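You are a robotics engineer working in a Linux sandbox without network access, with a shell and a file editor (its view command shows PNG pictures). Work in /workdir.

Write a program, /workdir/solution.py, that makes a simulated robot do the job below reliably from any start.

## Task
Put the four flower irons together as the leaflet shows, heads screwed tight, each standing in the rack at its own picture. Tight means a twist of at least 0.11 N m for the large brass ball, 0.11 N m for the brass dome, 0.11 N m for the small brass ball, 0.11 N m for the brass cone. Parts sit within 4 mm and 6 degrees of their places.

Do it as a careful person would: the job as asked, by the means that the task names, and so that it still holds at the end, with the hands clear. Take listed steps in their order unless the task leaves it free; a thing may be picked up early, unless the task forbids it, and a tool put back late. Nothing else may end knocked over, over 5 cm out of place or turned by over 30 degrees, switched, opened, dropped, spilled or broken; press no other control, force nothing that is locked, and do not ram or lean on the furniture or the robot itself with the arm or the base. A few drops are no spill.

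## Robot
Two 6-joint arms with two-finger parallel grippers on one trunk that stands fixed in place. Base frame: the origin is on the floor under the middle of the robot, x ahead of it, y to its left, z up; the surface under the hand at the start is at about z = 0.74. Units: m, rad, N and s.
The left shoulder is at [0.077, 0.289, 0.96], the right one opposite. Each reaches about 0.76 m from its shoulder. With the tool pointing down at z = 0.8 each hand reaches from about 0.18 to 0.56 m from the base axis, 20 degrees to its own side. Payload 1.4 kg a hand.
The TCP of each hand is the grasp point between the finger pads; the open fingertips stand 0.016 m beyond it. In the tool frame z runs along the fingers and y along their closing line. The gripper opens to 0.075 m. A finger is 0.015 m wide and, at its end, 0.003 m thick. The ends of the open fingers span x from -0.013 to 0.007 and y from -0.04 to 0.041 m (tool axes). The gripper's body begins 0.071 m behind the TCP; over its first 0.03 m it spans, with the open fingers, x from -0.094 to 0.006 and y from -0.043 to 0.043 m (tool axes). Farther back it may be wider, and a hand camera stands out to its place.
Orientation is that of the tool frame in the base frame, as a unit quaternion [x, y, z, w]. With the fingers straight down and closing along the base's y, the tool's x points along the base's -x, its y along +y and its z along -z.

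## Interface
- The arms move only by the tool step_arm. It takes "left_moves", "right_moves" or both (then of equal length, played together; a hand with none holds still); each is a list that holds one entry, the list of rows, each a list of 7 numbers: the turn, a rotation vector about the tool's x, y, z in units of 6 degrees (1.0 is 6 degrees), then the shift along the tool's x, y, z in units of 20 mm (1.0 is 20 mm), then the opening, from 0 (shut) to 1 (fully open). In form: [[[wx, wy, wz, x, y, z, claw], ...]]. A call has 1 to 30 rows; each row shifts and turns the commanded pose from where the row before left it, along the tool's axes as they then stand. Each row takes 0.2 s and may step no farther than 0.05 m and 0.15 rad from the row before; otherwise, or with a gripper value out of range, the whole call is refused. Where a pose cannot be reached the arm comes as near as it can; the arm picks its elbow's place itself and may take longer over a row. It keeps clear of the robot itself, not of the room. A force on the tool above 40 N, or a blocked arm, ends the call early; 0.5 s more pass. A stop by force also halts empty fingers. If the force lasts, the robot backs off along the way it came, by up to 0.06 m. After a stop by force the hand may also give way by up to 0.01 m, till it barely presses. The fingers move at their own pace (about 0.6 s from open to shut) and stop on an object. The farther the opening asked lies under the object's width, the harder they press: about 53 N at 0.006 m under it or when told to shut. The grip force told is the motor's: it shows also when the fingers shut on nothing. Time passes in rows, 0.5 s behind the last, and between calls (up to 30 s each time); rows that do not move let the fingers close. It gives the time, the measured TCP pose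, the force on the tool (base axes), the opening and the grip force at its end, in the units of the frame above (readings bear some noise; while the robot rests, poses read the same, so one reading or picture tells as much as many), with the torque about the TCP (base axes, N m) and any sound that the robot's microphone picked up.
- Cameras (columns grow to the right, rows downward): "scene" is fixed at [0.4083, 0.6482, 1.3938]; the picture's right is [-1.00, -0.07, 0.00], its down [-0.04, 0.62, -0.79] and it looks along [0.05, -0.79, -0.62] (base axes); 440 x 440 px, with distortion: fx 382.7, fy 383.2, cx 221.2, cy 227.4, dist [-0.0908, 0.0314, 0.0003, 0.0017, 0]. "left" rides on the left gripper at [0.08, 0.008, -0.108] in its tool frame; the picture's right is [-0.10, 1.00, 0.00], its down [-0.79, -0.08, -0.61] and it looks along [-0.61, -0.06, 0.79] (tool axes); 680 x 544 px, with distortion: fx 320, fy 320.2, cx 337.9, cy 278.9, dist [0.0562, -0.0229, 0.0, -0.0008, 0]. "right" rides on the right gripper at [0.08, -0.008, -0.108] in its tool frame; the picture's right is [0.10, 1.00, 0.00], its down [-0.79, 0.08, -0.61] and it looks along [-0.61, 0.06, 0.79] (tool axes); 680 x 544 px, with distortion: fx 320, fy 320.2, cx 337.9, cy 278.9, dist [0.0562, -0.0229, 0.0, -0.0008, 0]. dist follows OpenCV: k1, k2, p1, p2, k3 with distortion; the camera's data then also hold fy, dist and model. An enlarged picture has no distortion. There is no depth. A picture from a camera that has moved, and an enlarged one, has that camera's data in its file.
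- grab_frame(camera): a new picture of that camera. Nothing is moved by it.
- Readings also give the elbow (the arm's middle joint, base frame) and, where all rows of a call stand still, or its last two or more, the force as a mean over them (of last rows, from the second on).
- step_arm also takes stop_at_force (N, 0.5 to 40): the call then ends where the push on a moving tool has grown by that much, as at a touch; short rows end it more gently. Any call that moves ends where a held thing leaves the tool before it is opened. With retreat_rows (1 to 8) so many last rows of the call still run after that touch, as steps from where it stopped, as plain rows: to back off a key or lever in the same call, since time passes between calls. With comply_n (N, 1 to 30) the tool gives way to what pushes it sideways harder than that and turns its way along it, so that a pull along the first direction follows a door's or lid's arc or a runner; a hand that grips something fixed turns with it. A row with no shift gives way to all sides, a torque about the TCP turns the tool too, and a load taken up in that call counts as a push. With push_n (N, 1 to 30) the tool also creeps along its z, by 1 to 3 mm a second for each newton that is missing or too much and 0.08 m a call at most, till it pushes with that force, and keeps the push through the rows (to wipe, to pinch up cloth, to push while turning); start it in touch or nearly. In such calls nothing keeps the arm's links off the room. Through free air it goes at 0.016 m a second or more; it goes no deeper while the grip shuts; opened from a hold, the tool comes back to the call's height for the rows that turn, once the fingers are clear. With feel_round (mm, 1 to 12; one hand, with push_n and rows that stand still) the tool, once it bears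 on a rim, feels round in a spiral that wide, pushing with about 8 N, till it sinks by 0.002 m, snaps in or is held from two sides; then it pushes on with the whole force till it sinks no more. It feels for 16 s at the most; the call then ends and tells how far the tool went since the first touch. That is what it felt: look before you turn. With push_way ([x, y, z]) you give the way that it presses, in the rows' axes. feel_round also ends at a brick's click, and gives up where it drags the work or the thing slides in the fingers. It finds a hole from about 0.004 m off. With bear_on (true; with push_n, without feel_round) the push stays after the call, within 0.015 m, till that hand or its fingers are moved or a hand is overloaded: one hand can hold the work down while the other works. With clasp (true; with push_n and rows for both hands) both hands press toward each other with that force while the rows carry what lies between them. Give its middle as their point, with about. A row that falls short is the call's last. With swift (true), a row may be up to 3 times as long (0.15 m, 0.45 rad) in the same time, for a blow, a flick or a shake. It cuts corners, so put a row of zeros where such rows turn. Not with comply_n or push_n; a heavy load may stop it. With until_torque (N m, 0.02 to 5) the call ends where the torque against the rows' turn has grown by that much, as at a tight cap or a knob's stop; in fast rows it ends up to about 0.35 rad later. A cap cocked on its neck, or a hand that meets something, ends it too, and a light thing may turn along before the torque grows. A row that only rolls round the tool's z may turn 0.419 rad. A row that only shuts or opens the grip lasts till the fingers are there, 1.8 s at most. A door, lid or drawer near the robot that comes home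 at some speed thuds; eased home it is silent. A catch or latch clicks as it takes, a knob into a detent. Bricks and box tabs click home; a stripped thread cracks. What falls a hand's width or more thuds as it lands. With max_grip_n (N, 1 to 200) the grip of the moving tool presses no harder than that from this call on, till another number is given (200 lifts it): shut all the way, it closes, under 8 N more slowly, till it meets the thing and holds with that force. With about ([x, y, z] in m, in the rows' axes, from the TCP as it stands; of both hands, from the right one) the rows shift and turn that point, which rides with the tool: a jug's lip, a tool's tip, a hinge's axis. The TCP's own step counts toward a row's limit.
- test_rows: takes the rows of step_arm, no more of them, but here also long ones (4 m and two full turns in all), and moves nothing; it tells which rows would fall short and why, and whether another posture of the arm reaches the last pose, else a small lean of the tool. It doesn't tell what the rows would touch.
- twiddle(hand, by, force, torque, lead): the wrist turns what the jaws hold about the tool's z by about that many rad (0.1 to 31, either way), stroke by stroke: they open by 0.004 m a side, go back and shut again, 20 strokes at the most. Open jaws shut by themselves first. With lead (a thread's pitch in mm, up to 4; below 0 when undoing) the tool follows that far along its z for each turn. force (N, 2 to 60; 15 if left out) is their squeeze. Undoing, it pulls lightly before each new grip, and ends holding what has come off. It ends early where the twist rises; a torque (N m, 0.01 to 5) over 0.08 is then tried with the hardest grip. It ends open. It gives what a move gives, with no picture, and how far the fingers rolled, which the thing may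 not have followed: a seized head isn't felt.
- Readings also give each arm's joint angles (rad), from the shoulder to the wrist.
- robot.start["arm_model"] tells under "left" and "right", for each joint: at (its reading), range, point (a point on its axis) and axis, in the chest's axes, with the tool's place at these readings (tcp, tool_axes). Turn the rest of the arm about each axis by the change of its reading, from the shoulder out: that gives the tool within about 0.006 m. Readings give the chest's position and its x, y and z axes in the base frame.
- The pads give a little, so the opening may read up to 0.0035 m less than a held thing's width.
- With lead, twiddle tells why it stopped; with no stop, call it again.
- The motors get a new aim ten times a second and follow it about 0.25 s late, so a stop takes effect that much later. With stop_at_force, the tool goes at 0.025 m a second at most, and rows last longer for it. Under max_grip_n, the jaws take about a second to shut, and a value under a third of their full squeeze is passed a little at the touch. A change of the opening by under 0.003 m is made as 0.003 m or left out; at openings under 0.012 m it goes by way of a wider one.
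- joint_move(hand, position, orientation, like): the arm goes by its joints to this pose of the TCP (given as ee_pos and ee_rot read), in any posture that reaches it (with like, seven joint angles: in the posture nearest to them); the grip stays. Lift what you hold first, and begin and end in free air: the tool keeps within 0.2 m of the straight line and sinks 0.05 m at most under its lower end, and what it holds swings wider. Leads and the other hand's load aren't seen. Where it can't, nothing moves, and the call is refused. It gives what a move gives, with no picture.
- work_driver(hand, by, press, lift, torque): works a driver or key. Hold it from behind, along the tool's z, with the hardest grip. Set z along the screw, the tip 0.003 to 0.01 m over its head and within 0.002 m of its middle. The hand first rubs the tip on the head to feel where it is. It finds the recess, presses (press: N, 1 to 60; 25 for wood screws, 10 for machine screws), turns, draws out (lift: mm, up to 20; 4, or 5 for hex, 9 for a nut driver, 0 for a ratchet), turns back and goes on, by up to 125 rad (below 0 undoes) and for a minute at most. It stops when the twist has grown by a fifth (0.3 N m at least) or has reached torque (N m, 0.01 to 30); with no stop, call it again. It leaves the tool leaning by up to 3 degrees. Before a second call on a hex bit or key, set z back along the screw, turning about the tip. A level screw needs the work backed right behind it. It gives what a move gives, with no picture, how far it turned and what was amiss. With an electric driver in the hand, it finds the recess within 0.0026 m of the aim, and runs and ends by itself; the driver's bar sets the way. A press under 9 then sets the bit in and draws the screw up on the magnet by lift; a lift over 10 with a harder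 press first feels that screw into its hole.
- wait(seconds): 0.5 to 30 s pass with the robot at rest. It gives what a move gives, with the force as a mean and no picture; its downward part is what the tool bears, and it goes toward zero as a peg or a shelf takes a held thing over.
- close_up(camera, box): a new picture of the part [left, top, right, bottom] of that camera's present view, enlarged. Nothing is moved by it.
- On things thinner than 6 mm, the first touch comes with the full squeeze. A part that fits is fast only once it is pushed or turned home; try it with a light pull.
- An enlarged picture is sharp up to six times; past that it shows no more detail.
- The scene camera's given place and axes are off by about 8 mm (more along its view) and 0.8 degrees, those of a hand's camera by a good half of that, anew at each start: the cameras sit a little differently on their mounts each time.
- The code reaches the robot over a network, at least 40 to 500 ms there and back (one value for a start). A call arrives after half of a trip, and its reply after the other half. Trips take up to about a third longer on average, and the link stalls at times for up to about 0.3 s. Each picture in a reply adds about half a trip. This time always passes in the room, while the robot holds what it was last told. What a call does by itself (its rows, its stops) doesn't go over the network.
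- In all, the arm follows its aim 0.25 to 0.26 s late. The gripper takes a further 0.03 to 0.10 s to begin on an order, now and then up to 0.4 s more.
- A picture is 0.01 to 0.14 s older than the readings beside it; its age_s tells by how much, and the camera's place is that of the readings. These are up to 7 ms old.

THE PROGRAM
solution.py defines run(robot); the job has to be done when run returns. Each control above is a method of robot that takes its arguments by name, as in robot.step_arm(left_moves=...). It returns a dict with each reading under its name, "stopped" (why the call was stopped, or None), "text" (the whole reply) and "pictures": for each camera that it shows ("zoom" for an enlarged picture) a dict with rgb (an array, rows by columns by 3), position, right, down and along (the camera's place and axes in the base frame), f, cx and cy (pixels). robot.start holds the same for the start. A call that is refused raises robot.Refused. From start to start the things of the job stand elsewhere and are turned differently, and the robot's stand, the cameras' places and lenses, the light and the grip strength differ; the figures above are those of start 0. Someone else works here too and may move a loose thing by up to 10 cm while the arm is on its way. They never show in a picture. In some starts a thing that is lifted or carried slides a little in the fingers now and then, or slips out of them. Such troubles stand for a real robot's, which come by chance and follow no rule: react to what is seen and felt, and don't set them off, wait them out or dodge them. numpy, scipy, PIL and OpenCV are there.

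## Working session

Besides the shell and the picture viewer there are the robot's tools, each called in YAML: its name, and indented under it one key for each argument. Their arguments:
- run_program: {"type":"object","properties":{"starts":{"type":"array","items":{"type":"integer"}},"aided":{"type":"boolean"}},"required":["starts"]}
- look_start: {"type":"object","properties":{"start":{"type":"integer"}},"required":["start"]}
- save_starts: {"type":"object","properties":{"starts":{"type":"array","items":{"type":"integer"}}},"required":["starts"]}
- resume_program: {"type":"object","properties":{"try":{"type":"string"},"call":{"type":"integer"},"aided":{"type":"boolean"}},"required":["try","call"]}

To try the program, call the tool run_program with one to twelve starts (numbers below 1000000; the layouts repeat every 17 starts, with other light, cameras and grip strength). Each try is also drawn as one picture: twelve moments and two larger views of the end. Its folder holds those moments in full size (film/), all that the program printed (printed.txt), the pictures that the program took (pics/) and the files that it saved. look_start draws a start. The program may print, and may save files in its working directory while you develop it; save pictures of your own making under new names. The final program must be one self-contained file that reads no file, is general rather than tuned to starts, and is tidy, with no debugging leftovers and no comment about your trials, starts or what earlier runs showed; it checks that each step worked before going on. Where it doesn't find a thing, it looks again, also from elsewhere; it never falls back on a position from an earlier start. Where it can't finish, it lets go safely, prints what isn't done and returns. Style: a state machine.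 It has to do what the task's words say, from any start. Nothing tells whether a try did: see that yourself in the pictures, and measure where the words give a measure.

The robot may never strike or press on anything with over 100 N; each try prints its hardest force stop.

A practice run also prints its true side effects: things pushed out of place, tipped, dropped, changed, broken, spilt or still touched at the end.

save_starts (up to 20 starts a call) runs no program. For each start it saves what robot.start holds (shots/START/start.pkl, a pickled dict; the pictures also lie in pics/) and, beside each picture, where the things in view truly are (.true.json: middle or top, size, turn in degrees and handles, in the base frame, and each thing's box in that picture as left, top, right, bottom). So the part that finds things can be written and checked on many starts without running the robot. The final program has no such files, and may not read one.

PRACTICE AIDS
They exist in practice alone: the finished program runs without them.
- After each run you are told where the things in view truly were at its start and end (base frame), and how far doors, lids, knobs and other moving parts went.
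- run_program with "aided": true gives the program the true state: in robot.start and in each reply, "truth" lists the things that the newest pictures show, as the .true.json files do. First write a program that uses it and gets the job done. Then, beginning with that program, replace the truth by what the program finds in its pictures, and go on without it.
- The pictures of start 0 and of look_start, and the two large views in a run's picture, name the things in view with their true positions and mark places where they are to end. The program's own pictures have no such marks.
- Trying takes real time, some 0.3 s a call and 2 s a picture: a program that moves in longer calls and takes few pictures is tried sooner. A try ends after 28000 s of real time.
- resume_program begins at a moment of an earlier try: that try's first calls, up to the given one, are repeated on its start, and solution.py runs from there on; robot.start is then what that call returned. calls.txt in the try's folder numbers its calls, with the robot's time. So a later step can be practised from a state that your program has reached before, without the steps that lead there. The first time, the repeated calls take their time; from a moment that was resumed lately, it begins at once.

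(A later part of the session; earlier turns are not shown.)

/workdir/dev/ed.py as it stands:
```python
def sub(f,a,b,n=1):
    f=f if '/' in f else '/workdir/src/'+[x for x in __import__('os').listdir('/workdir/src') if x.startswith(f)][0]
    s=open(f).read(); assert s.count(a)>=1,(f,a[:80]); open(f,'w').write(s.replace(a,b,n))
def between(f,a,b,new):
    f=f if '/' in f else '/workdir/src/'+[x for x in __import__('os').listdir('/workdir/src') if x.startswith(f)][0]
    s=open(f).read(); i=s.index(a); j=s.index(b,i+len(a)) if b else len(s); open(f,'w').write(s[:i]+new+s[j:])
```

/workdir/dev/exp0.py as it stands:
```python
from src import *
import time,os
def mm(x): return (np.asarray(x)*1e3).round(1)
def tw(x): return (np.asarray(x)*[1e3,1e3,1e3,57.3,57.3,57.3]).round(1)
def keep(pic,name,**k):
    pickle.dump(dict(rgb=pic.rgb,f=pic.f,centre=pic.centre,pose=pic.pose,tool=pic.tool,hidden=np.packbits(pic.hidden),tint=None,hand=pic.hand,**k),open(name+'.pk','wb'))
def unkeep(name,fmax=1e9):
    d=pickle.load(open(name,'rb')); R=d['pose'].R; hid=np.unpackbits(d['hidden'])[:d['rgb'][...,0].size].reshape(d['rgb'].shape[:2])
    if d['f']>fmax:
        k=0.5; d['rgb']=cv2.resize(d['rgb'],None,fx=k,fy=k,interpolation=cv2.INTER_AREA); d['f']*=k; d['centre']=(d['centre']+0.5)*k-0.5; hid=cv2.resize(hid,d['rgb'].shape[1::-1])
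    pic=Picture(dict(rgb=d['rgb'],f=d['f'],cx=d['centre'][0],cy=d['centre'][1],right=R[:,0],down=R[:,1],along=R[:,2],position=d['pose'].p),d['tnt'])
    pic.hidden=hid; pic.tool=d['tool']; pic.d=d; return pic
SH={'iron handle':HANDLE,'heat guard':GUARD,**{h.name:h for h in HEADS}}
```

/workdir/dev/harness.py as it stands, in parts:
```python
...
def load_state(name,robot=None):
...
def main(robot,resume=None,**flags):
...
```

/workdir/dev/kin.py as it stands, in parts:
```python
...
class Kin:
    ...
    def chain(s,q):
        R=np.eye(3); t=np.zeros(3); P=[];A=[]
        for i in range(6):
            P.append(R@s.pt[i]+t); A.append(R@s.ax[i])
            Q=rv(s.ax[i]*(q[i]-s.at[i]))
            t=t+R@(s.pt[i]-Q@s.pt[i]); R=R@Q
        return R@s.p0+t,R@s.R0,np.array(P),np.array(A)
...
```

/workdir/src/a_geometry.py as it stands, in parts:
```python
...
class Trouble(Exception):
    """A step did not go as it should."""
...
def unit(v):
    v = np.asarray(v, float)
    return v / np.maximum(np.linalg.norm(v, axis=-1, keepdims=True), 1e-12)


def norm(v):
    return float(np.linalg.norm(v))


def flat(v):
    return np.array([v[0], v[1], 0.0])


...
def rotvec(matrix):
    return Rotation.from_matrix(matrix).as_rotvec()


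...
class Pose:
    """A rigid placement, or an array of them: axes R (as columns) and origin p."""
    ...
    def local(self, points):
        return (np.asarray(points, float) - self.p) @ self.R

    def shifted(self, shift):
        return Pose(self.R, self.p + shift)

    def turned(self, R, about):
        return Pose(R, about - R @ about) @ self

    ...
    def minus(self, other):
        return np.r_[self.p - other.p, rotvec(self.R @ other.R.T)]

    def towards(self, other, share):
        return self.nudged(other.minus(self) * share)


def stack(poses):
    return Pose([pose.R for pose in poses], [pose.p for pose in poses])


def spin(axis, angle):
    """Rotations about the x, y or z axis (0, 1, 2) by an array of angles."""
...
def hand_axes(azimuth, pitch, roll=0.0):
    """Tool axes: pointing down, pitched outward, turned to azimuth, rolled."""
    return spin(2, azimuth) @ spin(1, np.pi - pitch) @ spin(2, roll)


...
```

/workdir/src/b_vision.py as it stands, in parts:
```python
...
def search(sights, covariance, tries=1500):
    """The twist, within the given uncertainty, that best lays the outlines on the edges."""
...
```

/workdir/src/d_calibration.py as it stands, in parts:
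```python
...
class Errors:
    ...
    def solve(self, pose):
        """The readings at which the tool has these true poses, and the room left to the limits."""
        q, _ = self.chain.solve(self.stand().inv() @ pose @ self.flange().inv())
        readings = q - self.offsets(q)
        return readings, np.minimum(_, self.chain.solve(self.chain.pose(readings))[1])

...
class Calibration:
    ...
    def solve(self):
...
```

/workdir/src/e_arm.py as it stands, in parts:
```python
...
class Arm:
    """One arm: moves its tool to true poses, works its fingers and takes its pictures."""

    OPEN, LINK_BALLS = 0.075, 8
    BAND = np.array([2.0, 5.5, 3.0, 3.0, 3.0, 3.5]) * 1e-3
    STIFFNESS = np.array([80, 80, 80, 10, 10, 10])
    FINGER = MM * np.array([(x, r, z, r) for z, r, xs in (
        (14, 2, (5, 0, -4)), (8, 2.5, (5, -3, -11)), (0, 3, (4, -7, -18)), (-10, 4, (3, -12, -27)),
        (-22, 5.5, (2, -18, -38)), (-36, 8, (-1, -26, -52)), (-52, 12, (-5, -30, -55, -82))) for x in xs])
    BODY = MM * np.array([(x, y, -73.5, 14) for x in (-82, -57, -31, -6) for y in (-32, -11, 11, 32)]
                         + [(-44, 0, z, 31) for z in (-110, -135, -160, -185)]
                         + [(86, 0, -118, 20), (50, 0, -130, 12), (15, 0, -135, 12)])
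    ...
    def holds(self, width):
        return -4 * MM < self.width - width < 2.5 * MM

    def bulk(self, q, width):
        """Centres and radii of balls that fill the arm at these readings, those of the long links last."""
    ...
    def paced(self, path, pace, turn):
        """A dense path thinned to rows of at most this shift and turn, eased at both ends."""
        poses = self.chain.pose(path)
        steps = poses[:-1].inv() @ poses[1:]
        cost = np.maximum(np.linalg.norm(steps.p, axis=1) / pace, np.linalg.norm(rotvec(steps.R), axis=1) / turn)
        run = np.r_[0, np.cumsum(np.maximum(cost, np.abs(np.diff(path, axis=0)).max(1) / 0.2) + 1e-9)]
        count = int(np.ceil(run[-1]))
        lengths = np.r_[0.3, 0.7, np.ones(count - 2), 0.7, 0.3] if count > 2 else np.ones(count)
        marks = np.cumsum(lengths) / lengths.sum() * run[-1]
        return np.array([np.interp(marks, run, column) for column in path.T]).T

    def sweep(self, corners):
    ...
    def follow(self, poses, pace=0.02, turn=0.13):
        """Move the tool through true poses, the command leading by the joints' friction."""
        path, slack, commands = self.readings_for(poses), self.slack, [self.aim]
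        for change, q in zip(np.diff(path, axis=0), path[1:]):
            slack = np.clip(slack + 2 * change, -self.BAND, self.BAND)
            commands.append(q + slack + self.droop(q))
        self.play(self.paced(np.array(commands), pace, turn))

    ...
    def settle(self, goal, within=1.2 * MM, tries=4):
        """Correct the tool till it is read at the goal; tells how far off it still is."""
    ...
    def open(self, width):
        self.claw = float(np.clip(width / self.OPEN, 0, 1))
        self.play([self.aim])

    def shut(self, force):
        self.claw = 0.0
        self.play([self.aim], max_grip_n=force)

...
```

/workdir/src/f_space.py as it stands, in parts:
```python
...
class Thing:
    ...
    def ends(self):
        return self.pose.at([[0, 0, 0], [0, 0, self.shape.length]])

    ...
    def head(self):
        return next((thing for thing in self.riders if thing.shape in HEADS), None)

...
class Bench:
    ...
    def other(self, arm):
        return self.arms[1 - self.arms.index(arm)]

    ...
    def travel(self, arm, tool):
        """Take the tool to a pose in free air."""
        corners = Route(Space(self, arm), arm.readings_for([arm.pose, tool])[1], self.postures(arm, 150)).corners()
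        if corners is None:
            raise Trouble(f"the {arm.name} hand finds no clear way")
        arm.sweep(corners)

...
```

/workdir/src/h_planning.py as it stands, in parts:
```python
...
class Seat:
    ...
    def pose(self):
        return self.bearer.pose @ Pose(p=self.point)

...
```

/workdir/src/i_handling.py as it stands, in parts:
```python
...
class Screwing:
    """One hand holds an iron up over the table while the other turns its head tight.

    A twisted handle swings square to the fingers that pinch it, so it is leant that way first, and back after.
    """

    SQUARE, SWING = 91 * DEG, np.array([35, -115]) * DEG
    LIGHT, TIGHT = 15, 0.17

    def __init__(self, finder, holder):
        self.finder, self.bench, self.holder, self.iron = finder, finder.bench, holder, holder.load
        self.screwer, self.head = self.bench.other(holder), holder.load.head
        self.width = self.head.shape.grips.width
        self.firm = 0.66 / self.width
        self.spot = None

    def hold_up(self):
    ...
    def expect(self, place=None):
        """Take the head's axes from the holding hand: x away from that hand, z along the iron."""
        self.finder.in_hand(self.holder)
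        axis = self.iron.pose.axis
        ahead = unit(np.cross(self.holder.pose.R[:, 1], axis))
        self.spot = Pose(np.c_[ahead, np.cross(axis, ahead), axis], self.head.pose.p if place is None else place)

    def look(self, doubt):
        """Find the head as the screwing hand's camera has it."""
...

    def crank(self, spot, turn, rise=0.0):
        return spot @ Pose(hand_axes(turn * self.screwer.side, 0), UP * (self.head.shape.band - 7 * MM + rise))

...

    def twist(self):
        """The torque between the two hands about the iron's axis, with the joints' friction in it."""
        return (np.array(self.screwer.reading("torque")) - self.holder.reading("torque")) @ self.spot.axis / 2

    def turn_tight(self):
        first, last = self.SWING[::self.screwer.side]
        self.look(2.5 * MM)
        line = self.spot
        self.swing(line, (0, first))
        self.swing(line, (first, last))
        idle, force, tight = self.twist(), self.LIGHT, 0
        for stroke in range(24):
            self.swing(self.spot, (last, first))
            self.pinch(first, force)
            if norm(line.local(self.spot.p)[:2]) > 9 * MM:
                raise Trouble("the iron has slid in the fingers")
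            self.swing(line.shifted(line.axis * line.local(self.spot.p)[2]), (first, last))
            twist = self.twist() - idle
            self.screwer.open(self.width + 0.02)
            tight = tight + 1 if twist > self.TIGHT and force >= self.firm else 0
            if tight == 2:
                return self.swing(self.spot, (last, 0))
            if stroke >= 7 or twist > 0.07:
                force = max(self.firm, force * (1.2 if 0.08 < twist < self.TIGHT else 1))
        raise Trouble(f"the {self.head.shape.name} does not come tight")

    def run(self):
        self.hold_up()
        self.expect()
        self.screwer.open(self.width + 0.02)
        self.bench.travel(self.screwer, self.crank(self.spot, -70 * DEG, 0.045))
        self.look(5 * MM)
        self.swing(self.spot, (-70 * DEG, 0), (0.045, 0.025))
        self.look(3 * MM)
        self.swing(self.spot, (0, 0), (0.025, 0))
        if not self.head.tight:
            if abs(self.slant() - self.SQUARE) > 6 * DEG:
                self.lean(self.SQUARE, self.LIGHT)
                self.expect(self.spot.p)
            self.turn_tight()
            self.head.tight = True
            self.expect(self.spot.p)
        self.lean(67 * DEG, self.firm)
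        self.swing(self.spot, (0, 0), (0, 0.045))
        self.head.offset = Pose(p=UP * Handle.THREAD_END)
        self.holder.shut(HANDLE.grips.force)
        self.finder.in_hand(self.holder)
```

View /workdir/runs/029_start3/film.png

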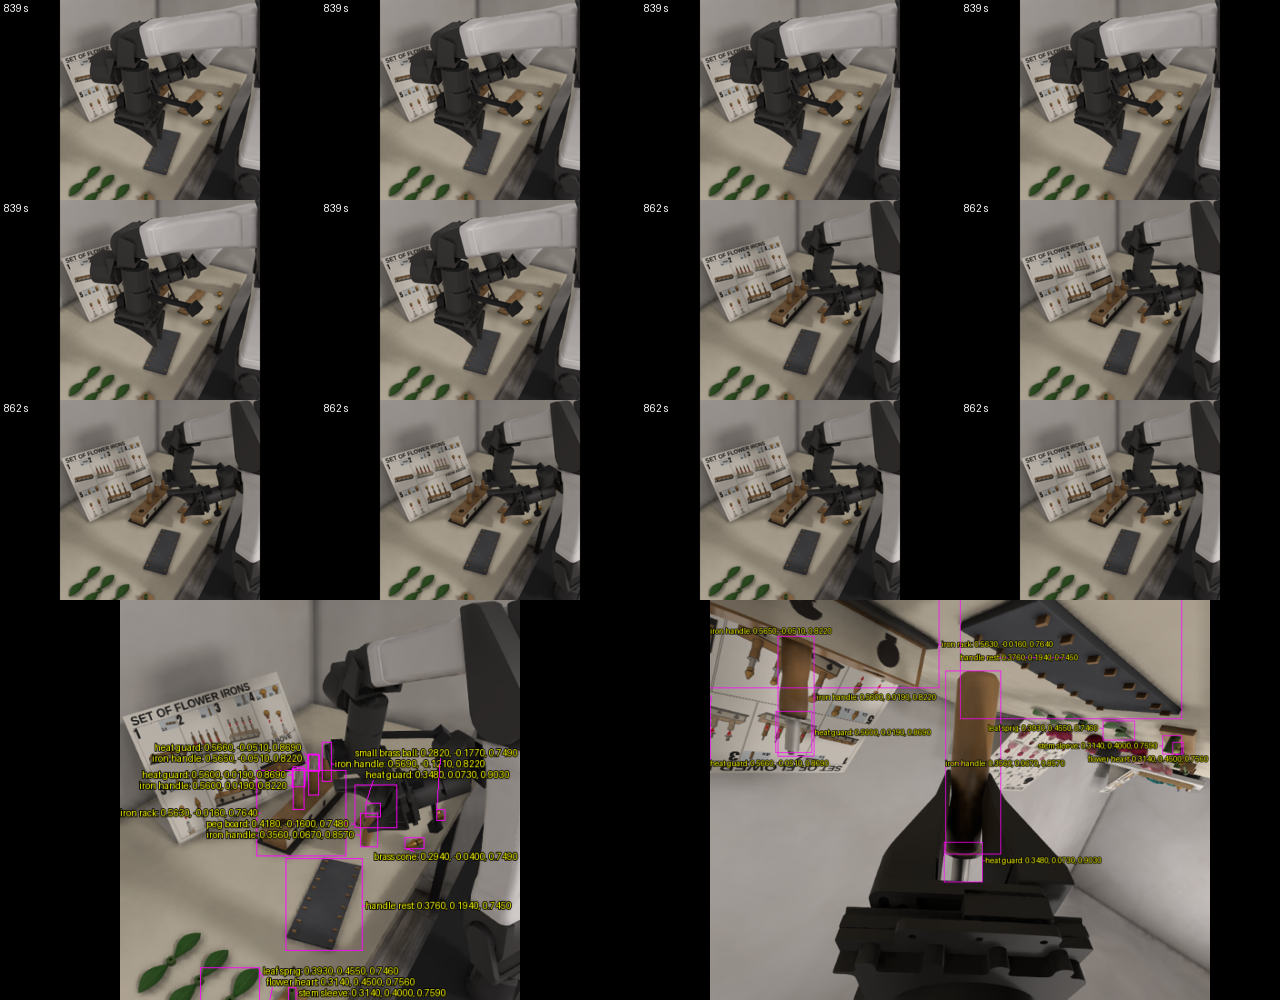

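```bash
cd /workdir && grep -l "meet the other" runs/*/*.txt | head -20; grep -h "meet the other" runs/*/*.txt | cut -c1-250 | head -20; ls dev; grep -n "test_rows" dev/*.py | head
```

```text
runs/015_start5/log.txt
runs/018_start5/log.txt
runs/020_start5/log.txt
runs/029_start3/log.txt
p62 s68 psi0: height 165+(100..-5) right hand would fall short: row 20, 21, 22, 23, 24, 25, 26, 27, 28, 29 (row 20: the arm would meet the other arm; short by 0.006 m and 0.0 rad; another posture of the arm reaches the last pose)
p70 s68 psi0: height 165+(100..-5) right hand would fall short: row 25, 26, 27, 28, 29 (row 25: the arm would meet the other arm; short by 0.005 m and 0.0 rad; another posture of the arm reaches the last pose)
rack p62 az10 right hand would fall short: row 8, 9, 10, 11, 12, 13, 14, 15, 16, 17 (row 8: the arm would meet the other arm; short by 0.01 m and 0.017 rad; another posture of the arm reaches the last pose)
  # 221 step_arm left t 321.0 [0.3292, 0.0669, 0.9471] F [1.2, -0.8, 1.8] T [-0.01, 0.02, -0.02] w 0.038 0.0 ['left hand out of reach, approached as far as the arm can: row 4 (row 4: the arm would meet the other arm; short by 0.002 m and 0.122 rad)']
  # 222 step_arm left t 323.2 [0.3254, 0.0642, 0.9489] F [-1.5, 1.6, -0.2] T [0.0, -0.02, -0.01] w 0.038 0.0 ['left hand out of reach, approached as far as the arm can: row 8 (row 8: the arm would meet the other arm; short by 0.003 m and 0.035 rad)']
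  # 223 step_arm left t 324.2 [0.3254, 0.0642, 0.9489] F [-0.9, 2.2, 0.0] T [0.03, -0.03, -0.03] w 0.038 0.0 ['left hand out of reach, approached as far as the arm can: row 2 (row 2: the arm would meet the other arm; short by 0.003 m and 0.035 rad)']
  # 224 step_arm left t 325.0 [0.3254, 0.0641, 0.9489] F [-1.4, 1.8, -0.6] T [0.02, -0.02, -0.03] w 0.038 0.1 ['left hand out of reach, approached as far as the arm can: row 1 (row 1: the arm would meet the other arm; short by 0.003 m and 0.035 rad)'
  # 257 step_arm left t 435.6 [0.2738, 0.0648, 0.9732] F [-3.7, 9.5, -5.4] T [-0.03, -0.07, 0.23] w 0.0499 0.5 ['left hand out of reach, approached as far as the arm can: row 6 (row 6: the arm would meet the other arm; short by 0.004 m and 0.0 rad)']
  # 258 step_arm left t 436.9 [0.275, 0.0644, 0.974] F [-3.6, 9.3, -5.5] T [-0.01, -0.18, 0.25] w 0.0499 0.3 ['left hand out of reach, approached as far as the arm can: row 3 (row 3: the arm would meet the other arm; short by 0.003 m and 0.0 rad)']
 464  860.2   # step_arm ['left hand out of reach, approached as far as the arm can: row 1 (row 1: the arm would meet the other arm; short by 0.003 m and 0.017 rad)']
__pycache__
colours.py
ed.py
errfit.py
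errfit2.py
errfit3.py
exp.py
exp0.py
harness.py
kin.py
lg.py
lib.py
mont.py
old_src
ortho.py
plot.py
pnp0.py
reach.py
refine.py
sfm.py
src.py
t_body.py
t_cal.py
t_dome.py
t_fing.py
t_fric.py
t_fric2.py
t_hand.py
t_inrack.py
t_inrack2.py
t_map.py
t_miss.py
t_plan.py
t_probe.py
t_prof.py
t_prof2.py
t_rack.py
t_rack2.py
t_reach2.py
t_reach3.py
t_station.py
t_stops.py
t_top.py
t_why.py
```

```bash
cd /workdir && cat > solution.py <<'E'
import sys; sys.path.insert(0,'/workdir/dev')
from harness import *
import re
def run(robot):
    job,d=load_state('/workdir/runs/027_start3/s0453_screw.pkl',robot); ST['job']=job
    S=Screwing(job.finder,job.carrier); S.hold_up(); S.expect(); a=S.screwer; h=S.holder
    a.open(0.05); job.bench.travel(a,S.crank(S.spot,0,0.06))
    H=h.chain.pose(h.aim); print('holder aim-q',tw(H.minus(h.chain.pose(h.q))),'true-told',tw(h.pose.minus(h.chain.pose(h.q))),tw(a.pose.minus(a.chain.pose(a.q))))
    out=[]
    def probe(slant,turn,pitch,claw=0.66):
        ax=H.R@np.array([-np.sin(slant*DEG),0,-np.cos(slant*DEG)]); ahead=unit(np.cross(H.R[:,1],ax))
        F=Pose(np.c_[ahead,np.cross(ax,ahead),ax],H.at([0,0,0.012]))
        def P(s): return F@Pose(p=UP*(s-60)*MM)@Pose(spin(1,pitch*DEG))@Pose(hand_axes(turn*DEG*a.side,0))
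        ss=np.linspace(190,115,26); st=a.chain.pose(a.aim)
        poses=stack([st]+[st.towards(P(215),x) for x in(.33,.66,1)]+[P(s) for s in ss]); steps=poses[:-1].inv()@poses[1:]
        rows=np.c_[rotvec(steps.R)/(6*DEG),steps.p/0.02,np.full(29,claw)]
        t=robot.test_rows(**{a.name+'_moves':[rows.tolist()]})['text']
        m=re.search(r'\(row (\d+): ([^;]*); short by ([\d.]+) m',t)
        if not m: return '  <115'
        k=int(m[1]); s=ss[k-4] if k>3 else 999
        out.append((slant,turn,pitch,k,m[2],m[3]))
        return '%5.0f%s'%(s+1e3*float(m[3]),'' if 'other arm' in m[2] else '?')
    turns=[70,35,0,-35,-70,-90,-115,-140]
    print('turns',turns)
    for slant in (62,68,75,83,91):
        for pitch in (0,12,24):
            print(slant,pitch,*[probe(slant,t,pitch) for t in turns])
    print('claw .3',*[probe(68,t,0,0.3) for t in turns])
E
```

```text
(no output)
```

resume_program:
  try: "027_start3"
  call: 453

```text
start 3: the program ran to its end; ended at 905 s after 133 calls; force stops 0; side effects: iron handle3 is still touched; picture: runs/030_start3/film.png
truly, at the start (base frame, m): iron rack middle [0.563, -0.016, 0.764], turned -86.0 degrees; iron handle middle [0.377, 0.276, 0.757], turned -76.0 degrees; heat guard middle [0.411, 0.02, 0.757], turned -171.0 degrees; iron handle middle [0.39, 0.223, 0.757], turned -76.0 degrees; heat guard middle [0.267, 0.128, 0.757], turned -63.0 degrees; iron handle middle [0.403, 0.173, 0.757], turned -76.0 degrees; heat guard middle [0.308, -0.354, 0.757], turned -25.0 degrees; iron handle middle [0.416, 0.119, 0.757], turned -76.0 degrees; heat guard middle [0.548, -0.217, 0.757], turned 147.0 degrees; large brass ball middle [0.471, -0.07, 0.754], turned 70.0 degrees; brass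 dome middle [0.318, -0.283, 0.755], turned -65.0 degrees; small brass ball middle [0.282, -0.177, 0.749], turned -158.0 degrees; brass cone middle [0.294, -0.04, 0.749], turned 43.0 degrees; handle rest middle [0.376, 0.193, 0.745], turned -76.0 degrees; peg board middle [0.418, -0.16, 0.748], turned -90.0 degrees; stem sleeve middle [0.314, 0.4, 0.759], turned -90.0 degrees
truly, at the end (base frame, m): iron rack middle [0.563, -0.016, 0.764], turned -86.0 degrees; iron handle middle [0.569, -0.121, 0.822], turned -127.0 degrees; heat guard middle [0.348, 0.073, 0.904], turned -141.0 degrees; iron handle middle [0.565, -0.051, 0.822], turned -122.0 degrees; heat guard middle [0.566, -0.051, 0.869], turned -122.0 degrees; iron handle middle [0.56, 0.019, 0.822], turned -119.0 degrees; heat guard middle [0.569, -0.121, 0.869], turned 33.0 degrees; iron handle middle [0.355, 0.067, 0.858], turned -148.0 degrees; heat guard middle [0.56, 0.019, 0.869], turned -171.0 degrees; large brass ball middle [0.342, 0.077, 0.946], turned 130.0 degrees; small brass ball middle [0.282, -0.177, 0.749], turned -158.0 degrees; brass cone middle [0.294, -0.04, 0.749], turned 43.0 degrees; handle rest middle [0.376, 0.194, 0.745], turned -76.0 degrees; peg board middle [0.418, -0.16, 0.748], turned -90.0 degrees; stem sleeve middle [0.314, 0.4, 0.759], turned -90.0 degrees; flower heart middle [0.314, 0.45, 0.756], turned -90.0 degrees
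holder aim-q [ 1.2  6.9 16.8  3.1 -2.  -0.3] true-told [-3.  -6.2 -8.9 -2.8 -0.5  0.9] [-7.1  0.6 -0.  -0.1  0.3 -3.3]
turns [70, 35, 0, -35, -70, -90, -115, -140]
62 0  1003?   153   160   <115   <115   <115   <115  1002
62 12  1002?   <115   127   <115   <115   <115   <115   197
62 24  1011?   <115   <115   <115   <115   <115   <115   168
68 0  1001?   <115   139   <115   <115   <115   <115   200
68 12  1008?   <115   <115   <115   <115   <115   <115   <115
68 24  1006?   <115   <115   <115   <115   <115   <115   <115
75 0  1009?   <115   <115   <115   <115   <115   <115   <115
75 12  1007?   <115   <115   <115   <115   <115   <115   <115
75 24  1004?   <115  1003?  1005?  1004?  1004?  1005?  1003?
83 0  1009?   <115   <115   <115   <115   <115   <115   <115
83 12  1005?   <115  1004?  1006?  1007?  1007?  1007?  1004?
83 24  1002?  1013?  1011?  1011?  1010?  1010?  1009?  1008?
91 0  1006?   <115  1004?  1008?  1009?  1008?  1008?  1004?
91 12  1019?  1015?  1015?  1015?  1014?  1014?  1013?  1011?
91 24  1011?  1006?  1002?  1020?  1018?  1018?  1016?  1014?
claw .3  1001?   <115   139   <115   <115   <115   <115   200
```

```bash
cd /workdir && cat > dev/t_lean.py <<'E'
from harness import *
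job,d=load_state('/workdir/runs/027_start3/s0453_screw.pkl')
b=job.bench
for scr in b.arms:
    hol=b.other(scr); side=scr.side
    foot=np.array([0.36,0.06*side,0.79])
    for rise in (0,0.024):
        lean=rot(11*DEG*np.cross(UP,unit(flat(scr.chain.base-foot))))
        H=(Pose(lean@spin(2,42*DEG*side),foot)@IRON_GRIPS.tools[1,0]).shifted(UP*rise)
        qh,rh=hol.errors.solve(H); ch,rr=hol.bulk(qh,0.0226)
        print(scr.name,'rise',rise,'holder room %.2f'%rh)
        for turn,pitch in ((0,0),(0,12),(-20,6),(-30,0),(-20,12),(35,0),(-115,0)):
            row=[]
            for slant in (62,68,91,95):
                ax=H.R@np.array([-np.sin(slant*DEG),0,-np.cos(slant*DEG)]); ahead=unit(np.cross(H.R[:,1],ax))
                F=Pose(np.c_[ahead,np.cross(ax,ahead),ax],H.at([0,0,0.012]))
                res=[]
                for s,w in ((164,.052),(150.5,.041)):
                    P=F@Pose(spin(1,pitch*DEG),UP*(s-60)*MM)@Pose(hand_axes(turn*DEG*side,0),-7*MM*UP)
                    q,room=scr.errors.solve(P); c,r=scr.bulk(q,w)
                    res.append((room,(np.linalg.norm(c[:,None]-ch,axis=2)-r[:,None]-rr).min()*1e3))
                row.append('%d: room %.2f gap %.0f'%(slant,*np.min(res,0)))
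            print('  ',turn,pitch,' | '.join(row))
E
cd dev && python3 t_lean.py
```

```text
left rise 0 holder room 0.52
   0 0 62: room 0.57 gap -27 | 68: room 0.55 gap -5 | 91: room 0.37 gap 37 | 95: room 0.32 gap 40
   0 12 62: room 0.54 gap -0 | 68: room 0.50 gap 7 | 91: room 0.23 gap 34 | 95: room 0.17 gap 39
   -20 6 62: room 0.53 gap -9 | 68: room 0.50 gap -0 | 91: room 0.28 gap 30 | 95: room 0.22 gap 34
   -30 0 62: room 0.53 gap -13 | 68: room 0.51 gap -4 | 91: room 0.33 gap 28 | 95: room 0.28 gap 33
   -20 12 62: room 0.51 gap -10 | 68: room 0.47 gap -1 | 91: room 0.21 gap 29 | 95: room 0.14 gap 34
   35 0 62: room 0.00 gap -13 | 68: room 0.09 gap -6 | 91: room 0.39 gap 27 | 95: room 0.37 gap 32
   -115 0 62: room 0.51 gap -15 | 68: room 0.50 gap -10 | 91: room 0.34 gap 18 | 95: room 0.29 gap 25
left rise 0.024 holder room 0.62
   0 0 62: room 0.48 gap -26 | 68: room 0.46 gap -5 | 91: room 0.28 gap 37 | 95: room 0.23 gap 40
   0 12 62: room 0.44 gap -0 | 68: room 0.40 gap 7 | 91: room 0.15 gap 34 | 95: room 0.08 gap 39
   -20 6 62: room 0.44 gap -9 | 68: room 0.41 gap -0 | 91: room 0.19 gap 30 | 95: room 0.13 gap 34
   -30 0 62: room 0.44 gap -13 | 68: room 0.42 gap -4 | 91: room 0.24 gap 28 | 95: room 0.19 gap 33
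   -20 12 62: room 0.42 gap -10 | 68: room 0.38 gap -1 | 91: room 0.12 gap 29 | 95: room 0.05 gap 34
   35 0 62: room 0.00 gap -13 | 68: room 0.09 gap -6 | 91: room 0.33 gap 27 | 95: room 0.28 gap 32
   -115 0 62: room 0.42 gap -15 | 68: room 0.40 gap -10 | 91: room 0.24 gap 18 | 95: room 0.20 gap 25
right rise 0 holder room 0.54
   0 0 62: room 0.57 gap -26 | 68: room 0.55 gap -5 | 91: room 0.37 gap 37 | 95: room 0.33 gap 40
   0 12 62: room 0.54 gap -0 | 68: room 0.50 gap 7 | 91: room 0.24 gap 34 | 95: room 0.17 gap 39
   -20 6 62: room 0.53 gap -9 | 68: room 0.50 gap -0 | 91: room 0.28 gap 30 | 95: room 0.22 gap 34
   -30 0 62: room 0.53 gap -13 | 68: room 0.52 gap -4 | 91: room 0.34 gap 28 | 95: room 0.29 gap 33
   -20 12 62: room 0.51 gap -10 | 68: room 0.47 gap -1 | 91: room 0.21 gap 29 | 95: room 0.14 gap 34
   35 0 62: room 0.04 gap -13 | 68: room 0.12 gap -6 | 91: room 0.42 gap 27 | 95: room 0.37 gap 32
   -115 0 62: room 0.52 gap -15 | 68: room 0.50 gap -10 | 91: room 0.35 gap 18 | 95: room 0.30 gap 25
right rise 0.024 holder room 0.62
   0 0 62: room 0.48 gap -26 | 68: room 0.46 gap -5 | 91: room 0.28 gap 37 | 95: room 0.24 gap 40
   0 12 62: room 0.45 gap -0 | 68: room 0.41 gap 7 | 91: room 0.15 gap 34 | 95: room 0.08 gap 39
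   -20 6 62: room 0.44 gap -9 | 68: room 0.41 gap -0 | 91: room 0.19 gap 30 | 95: room 0.14 gap 34
   -30 0 62: room 0.44 gap -13 | 68: room 0.42 gap -4 | 91: room 0.25 gap 28 | 95: room 0.20 gap 33
   -20 12 62: room 0.42 gap -10 | 68: room 0.38 gap -1 | 91: room 0.12 gap 29 | 95: room 0.06 gap 34
   35 0 62: room 0.04 gap -13 | 68: room 0.12 gap -6 | 91: room 0.33 gap 27 | 95: room 0.28 gap 32
   -115 0 62: room 0.42 gap -15 | 68: room 0.41 gap -10 | 91: room 0.25 gap 18 | 95: room 0.21 gap 25
```

```bash
cd /workdir && python3 - <<'E'
import sys; sys.path.insert(0,'dev')
from ed import *
between('i','    def crank(self, spot, turn, rise=0.0):','    def twist(self):','''    def crank(self, spot, stance):
        """The screwing hand's pose: turned about the iron, tipped away from the other hand, raised over the head."""
        turn, tip, rise = stance
        return (spot @ Pose(spin(1, tip), UP * (self.head.shape.band + rise))
                @ Pose(hand_axes(turn * self.screwer.side, 0), -7 * MM * UP))

    def swing(self, end, turn, tip=0.0, rise=0.0, pace=0.13):
        """Carry the screwing hand to a new stance, as the head goes from its spot to an end."""
        stances = np.linspace(self.stance, (turn, tip, rise), 30)
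        self.screwer.follow([self.crank(self.spot.towards(end, share), stance)
                             for share, stance in zip(np.linspace(0, 1, 30), stances)], 0.01, pace)
        self.stance = stances[-1]

    def pinch(self, force):
        self.look(2.5 * MM)
        self.screwer.settle(self.crank(self.spot, self.stance), 1.2 * MM, 2)
        self.screwer.shut(force)
        if not self.screwer.holds(self.width):
            raise Trouble(f"the fingers missed the {self.head.shape.name}")

    def lean(self, slant, force):
        """Swing the iron in the holding hand's loosened fingers to this slant, by its head."""
        pivot = self.spot.at(self.head.pose.local(self.holder.pose.at([0, 0, 0.012])) * UP)
        end = self.spot.turned(rot(self.spot.R[:, 1] * (slant - self.slant())), pivot)
        self.pinch(force)
        self.holder.shut(12)
        self.swing(end.shifted(-end.axis * MM), 0, self.TIP, pace=0.05)
        self.screwer.settle(self.crank(end, self.stance), 1.5 * MM, 3)
        self.holder.shut(200)
        self.iron.put(self.holder, self.iron.pose.turned(end.R @ self.spot.R.T, self.holder.pose.at([0, 0, 0.012])))
        self.screwer.open(self.width + 0.02)
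        self.spot = end

''')
sub('i','''        self.swing(line, (0, first))
        self.swing(line, (first, last))
''','''        self.swing(line, first)
        self.swing(line, last)
''')
sub('i','''            self.swing(self.spot, (last, first))
            self.pinch(first, force)''','''            self.swing(self.spot, first)
            self.pinch(force)''')
sub('i','line.local(self.spot.p)[2]), (first, last))','line.local(self.spot.p)[2]), last)')
sub('i','return self.swing(self.spot, (last, 0))','return self.swing(self.spot, 0, self.TIP)')
sub('i','self.crank(self.spot, -70 * DEG, 0.045))','self.crank(self.spot, self.stance))')
sub('i','self.swing(self.spot, (-70 * DEG, 0), (0.045, 0.025))','self.swing(self.spot, 0, self.TIP, 0.025)')
sub('i','self.swing(self.spot, (0, 0), (0.025, 0))','self.swing(self.spot, 0, self.TIP)')
sub('i','self.swing(self.spot, (0, 0), (0, 0.045))','self.swing(self.spot, 0, self.TIP, 0.045)')
sub('i','        self.spot = None\n','        self.spot, self.stance = None, (-70 * DEG, self.TIP, 0.045)\n')
sub('i','SQUARE, SWING = 91 * DEG, np.array','SQUARE, TIP, SWING = 91 * DEG, 12 * DEG, np.array')
sub('e','''        return np.array([np.interp(marks, run, column) for column in path.T]).T
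''','''        return np.array([np.interp(np.r_[marks, np.full(self.REST, run[-1])], run, column) for column in path.T]).T
''')
sub('e','eased at both ends.','eased at both ends and coming to rest.')
sub('e','OPEN, LINK_BALLS = 0.075, 8','OPEN, LINK_BALLS, REST = 0.075, 8, 3')
E
sed -n '/def paced/,/def sweep/p' src/e*.py; sed -n '/def crank/,/def swing/p;/def twist/,+3p' src/i*.py
cat > solution.py <<'E'
import sys; sys.path.insert(0,'/workdir/dev')
from harness import *
def run(robot):
    N=[0]
    def stop(s,n):
        N[0]+=n=='recover'
        return N[0]>=1 or n=='choose'
    main(robot,stop=stop,pickle='/workdir/runs/027_start3/s0453_screw.pkl')
E
```

```text
    def paced(self, path, pace, turn):
        """A dense path thinned to rows of at most this shift and turn, eased at both ends and coming to rest."""
        poses = self.chain.pose(path)
        steps = poses[:-1].inv() @ poses[1:]
        cost = np.maximum(np.linalg.norm(steps.p, axis=1) / pace, np.linalg.norm(rotvec(steps.R), axis=1) / turn)
        run = np.r_[0, np.cumsum(np.maximum(cost, np.abs(np.diff(path, axis=0)).max(1) / 0.2) + 1e-9)]
        count = int(np.ceil(run[-1]))
        lengths = np.r_[0.3, 0.7, np.ones(count - 2), 0.7, 0.3] if count > 2 else np.ones(count)
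        marks = np.cumsum(lengths) / lengths.sum() * run[-1]
        return np.array([np.interp(np.r_[marks, np.full(self.REST, run[-1])], run, column) for column in path.T]).T

    def sweep(self, corners):
    def crank(self, spot, stance):
        """The screwing hand's pose: turned about the iron, tipped away from the other hand, raised over the head."""
        turn, tip, rise = stance
        return (spot @ Pose(spin(1, tip), UP * (self.head.shape.band + rise))
                @ Pose(hand_axes(turn * self.screwer.side, 0), -7 * MM * UP))

    def swing(self, end, turn, tip=0.0, rise=0.0, pace=0.13):
    def twist(self):
        """The torque between the two hands about the iron's axis, with the joints' friction in it."""
        return (np.array(self.screwer.reading("torque")) - self.holder.reading("torque")) @ self.spot.axis / 2
```

resume_program:
  try: "027_start3"
  call: 453
  aided: true

```text
start 3: the program ran to its end; ended at 1172 s after 126 calls; force stops 0; side effects: none; picture: runs/031_start3/film.png
truly, at the start (base frame, m): iron rack middle [0.563, -0.016, 0.764], turned -86.0 degrees; iron handle middle [0.377, 0.276, 0.757], turned -76.0 degrees; heat guard middle [0.411, 0.02, 0.757], turned -171.0 degrees; iron handle middle [0.39, 0.223, 0.757], turned -76.0 degrees; heat guard middle [0.267, 0.128, 0.757], turned -63.0 degrees; iron handle middle [0.403, 0.173, 0.757], turned -76.0 degrees; heat guard middle [0.308, -0.354, 0.757], turned -25.0 degrees; iron handle middle [0.416, 0.119, 0.757], turned -76.0 degrees; heat guard middle [0.548, -0.217, 0.757], turned 147.0 degrees; large brass ball middle [0.471, -0.07, 0.754], turned 70.0 degrees; brass dome middle [0.318, -0.283, 0.755], turned -65.0 degrees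; small brass ball middle [0.282, -0.177, 0.749], turned -158.0 degrees; brass cone middle [0.294, -0.04, 0.749], turned 43.0 degrees; handle rest middle [0.376, 0.193, 0.745], turned -76.0 degrees; peg board middle [0.418, -0.16, 0.748], turned -90.0 degrees; stem sleeve middle [0.314, 0.4, 0.759], turned -90.0 degrees
truly, at the end (base frame, m): iron rack middle [0.563, -0.016, 0.764], turned -86.0 degrees; heat guard middle [0.557, 0.089, 0.869], turned -160.0 degrees; iron handle middle [0.565, -0.051, 0.822], turned -122.0 degrees; heat guard middle [0.566, -0.051, 0.869], turned -122.0 degrees; iron handle middle [0.56, 0.019, 0.822], turned -119.0 degrees; iron handle middle [0.557, 0.089, 0.822], turned -168.0 degrees; heat guard middle [0.56, 0.019, 0.869], turned -171.0 degrees; large brass ball middle [0.557, 0.089, 0.907], turned 105.0 degrees; brass dome middle [0.318, -0.283, 0.755], turned -65.0 degrees; small brass ball middle [0.282, -0.177, 0.749], turned -158.0 degrees; handle rest middle [0.376, 0.194, 0.745], turned -76.0 degrees; leaflet middle [0.783, 0.008, 0.873], turned -105.0 degrees; peg board middle [0.418, -0.16, 0.748], turned -90.0 degrees; leaf sprig middle [0.525, 0.455, 0.746], turned -90.0 degrees; leaf sprig middle [0.459, 0.455, 0.746], turned -90.0 degrees; leaf sprig middle [0.393, 0.455, 0.746], turned -90.0 degrees
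```

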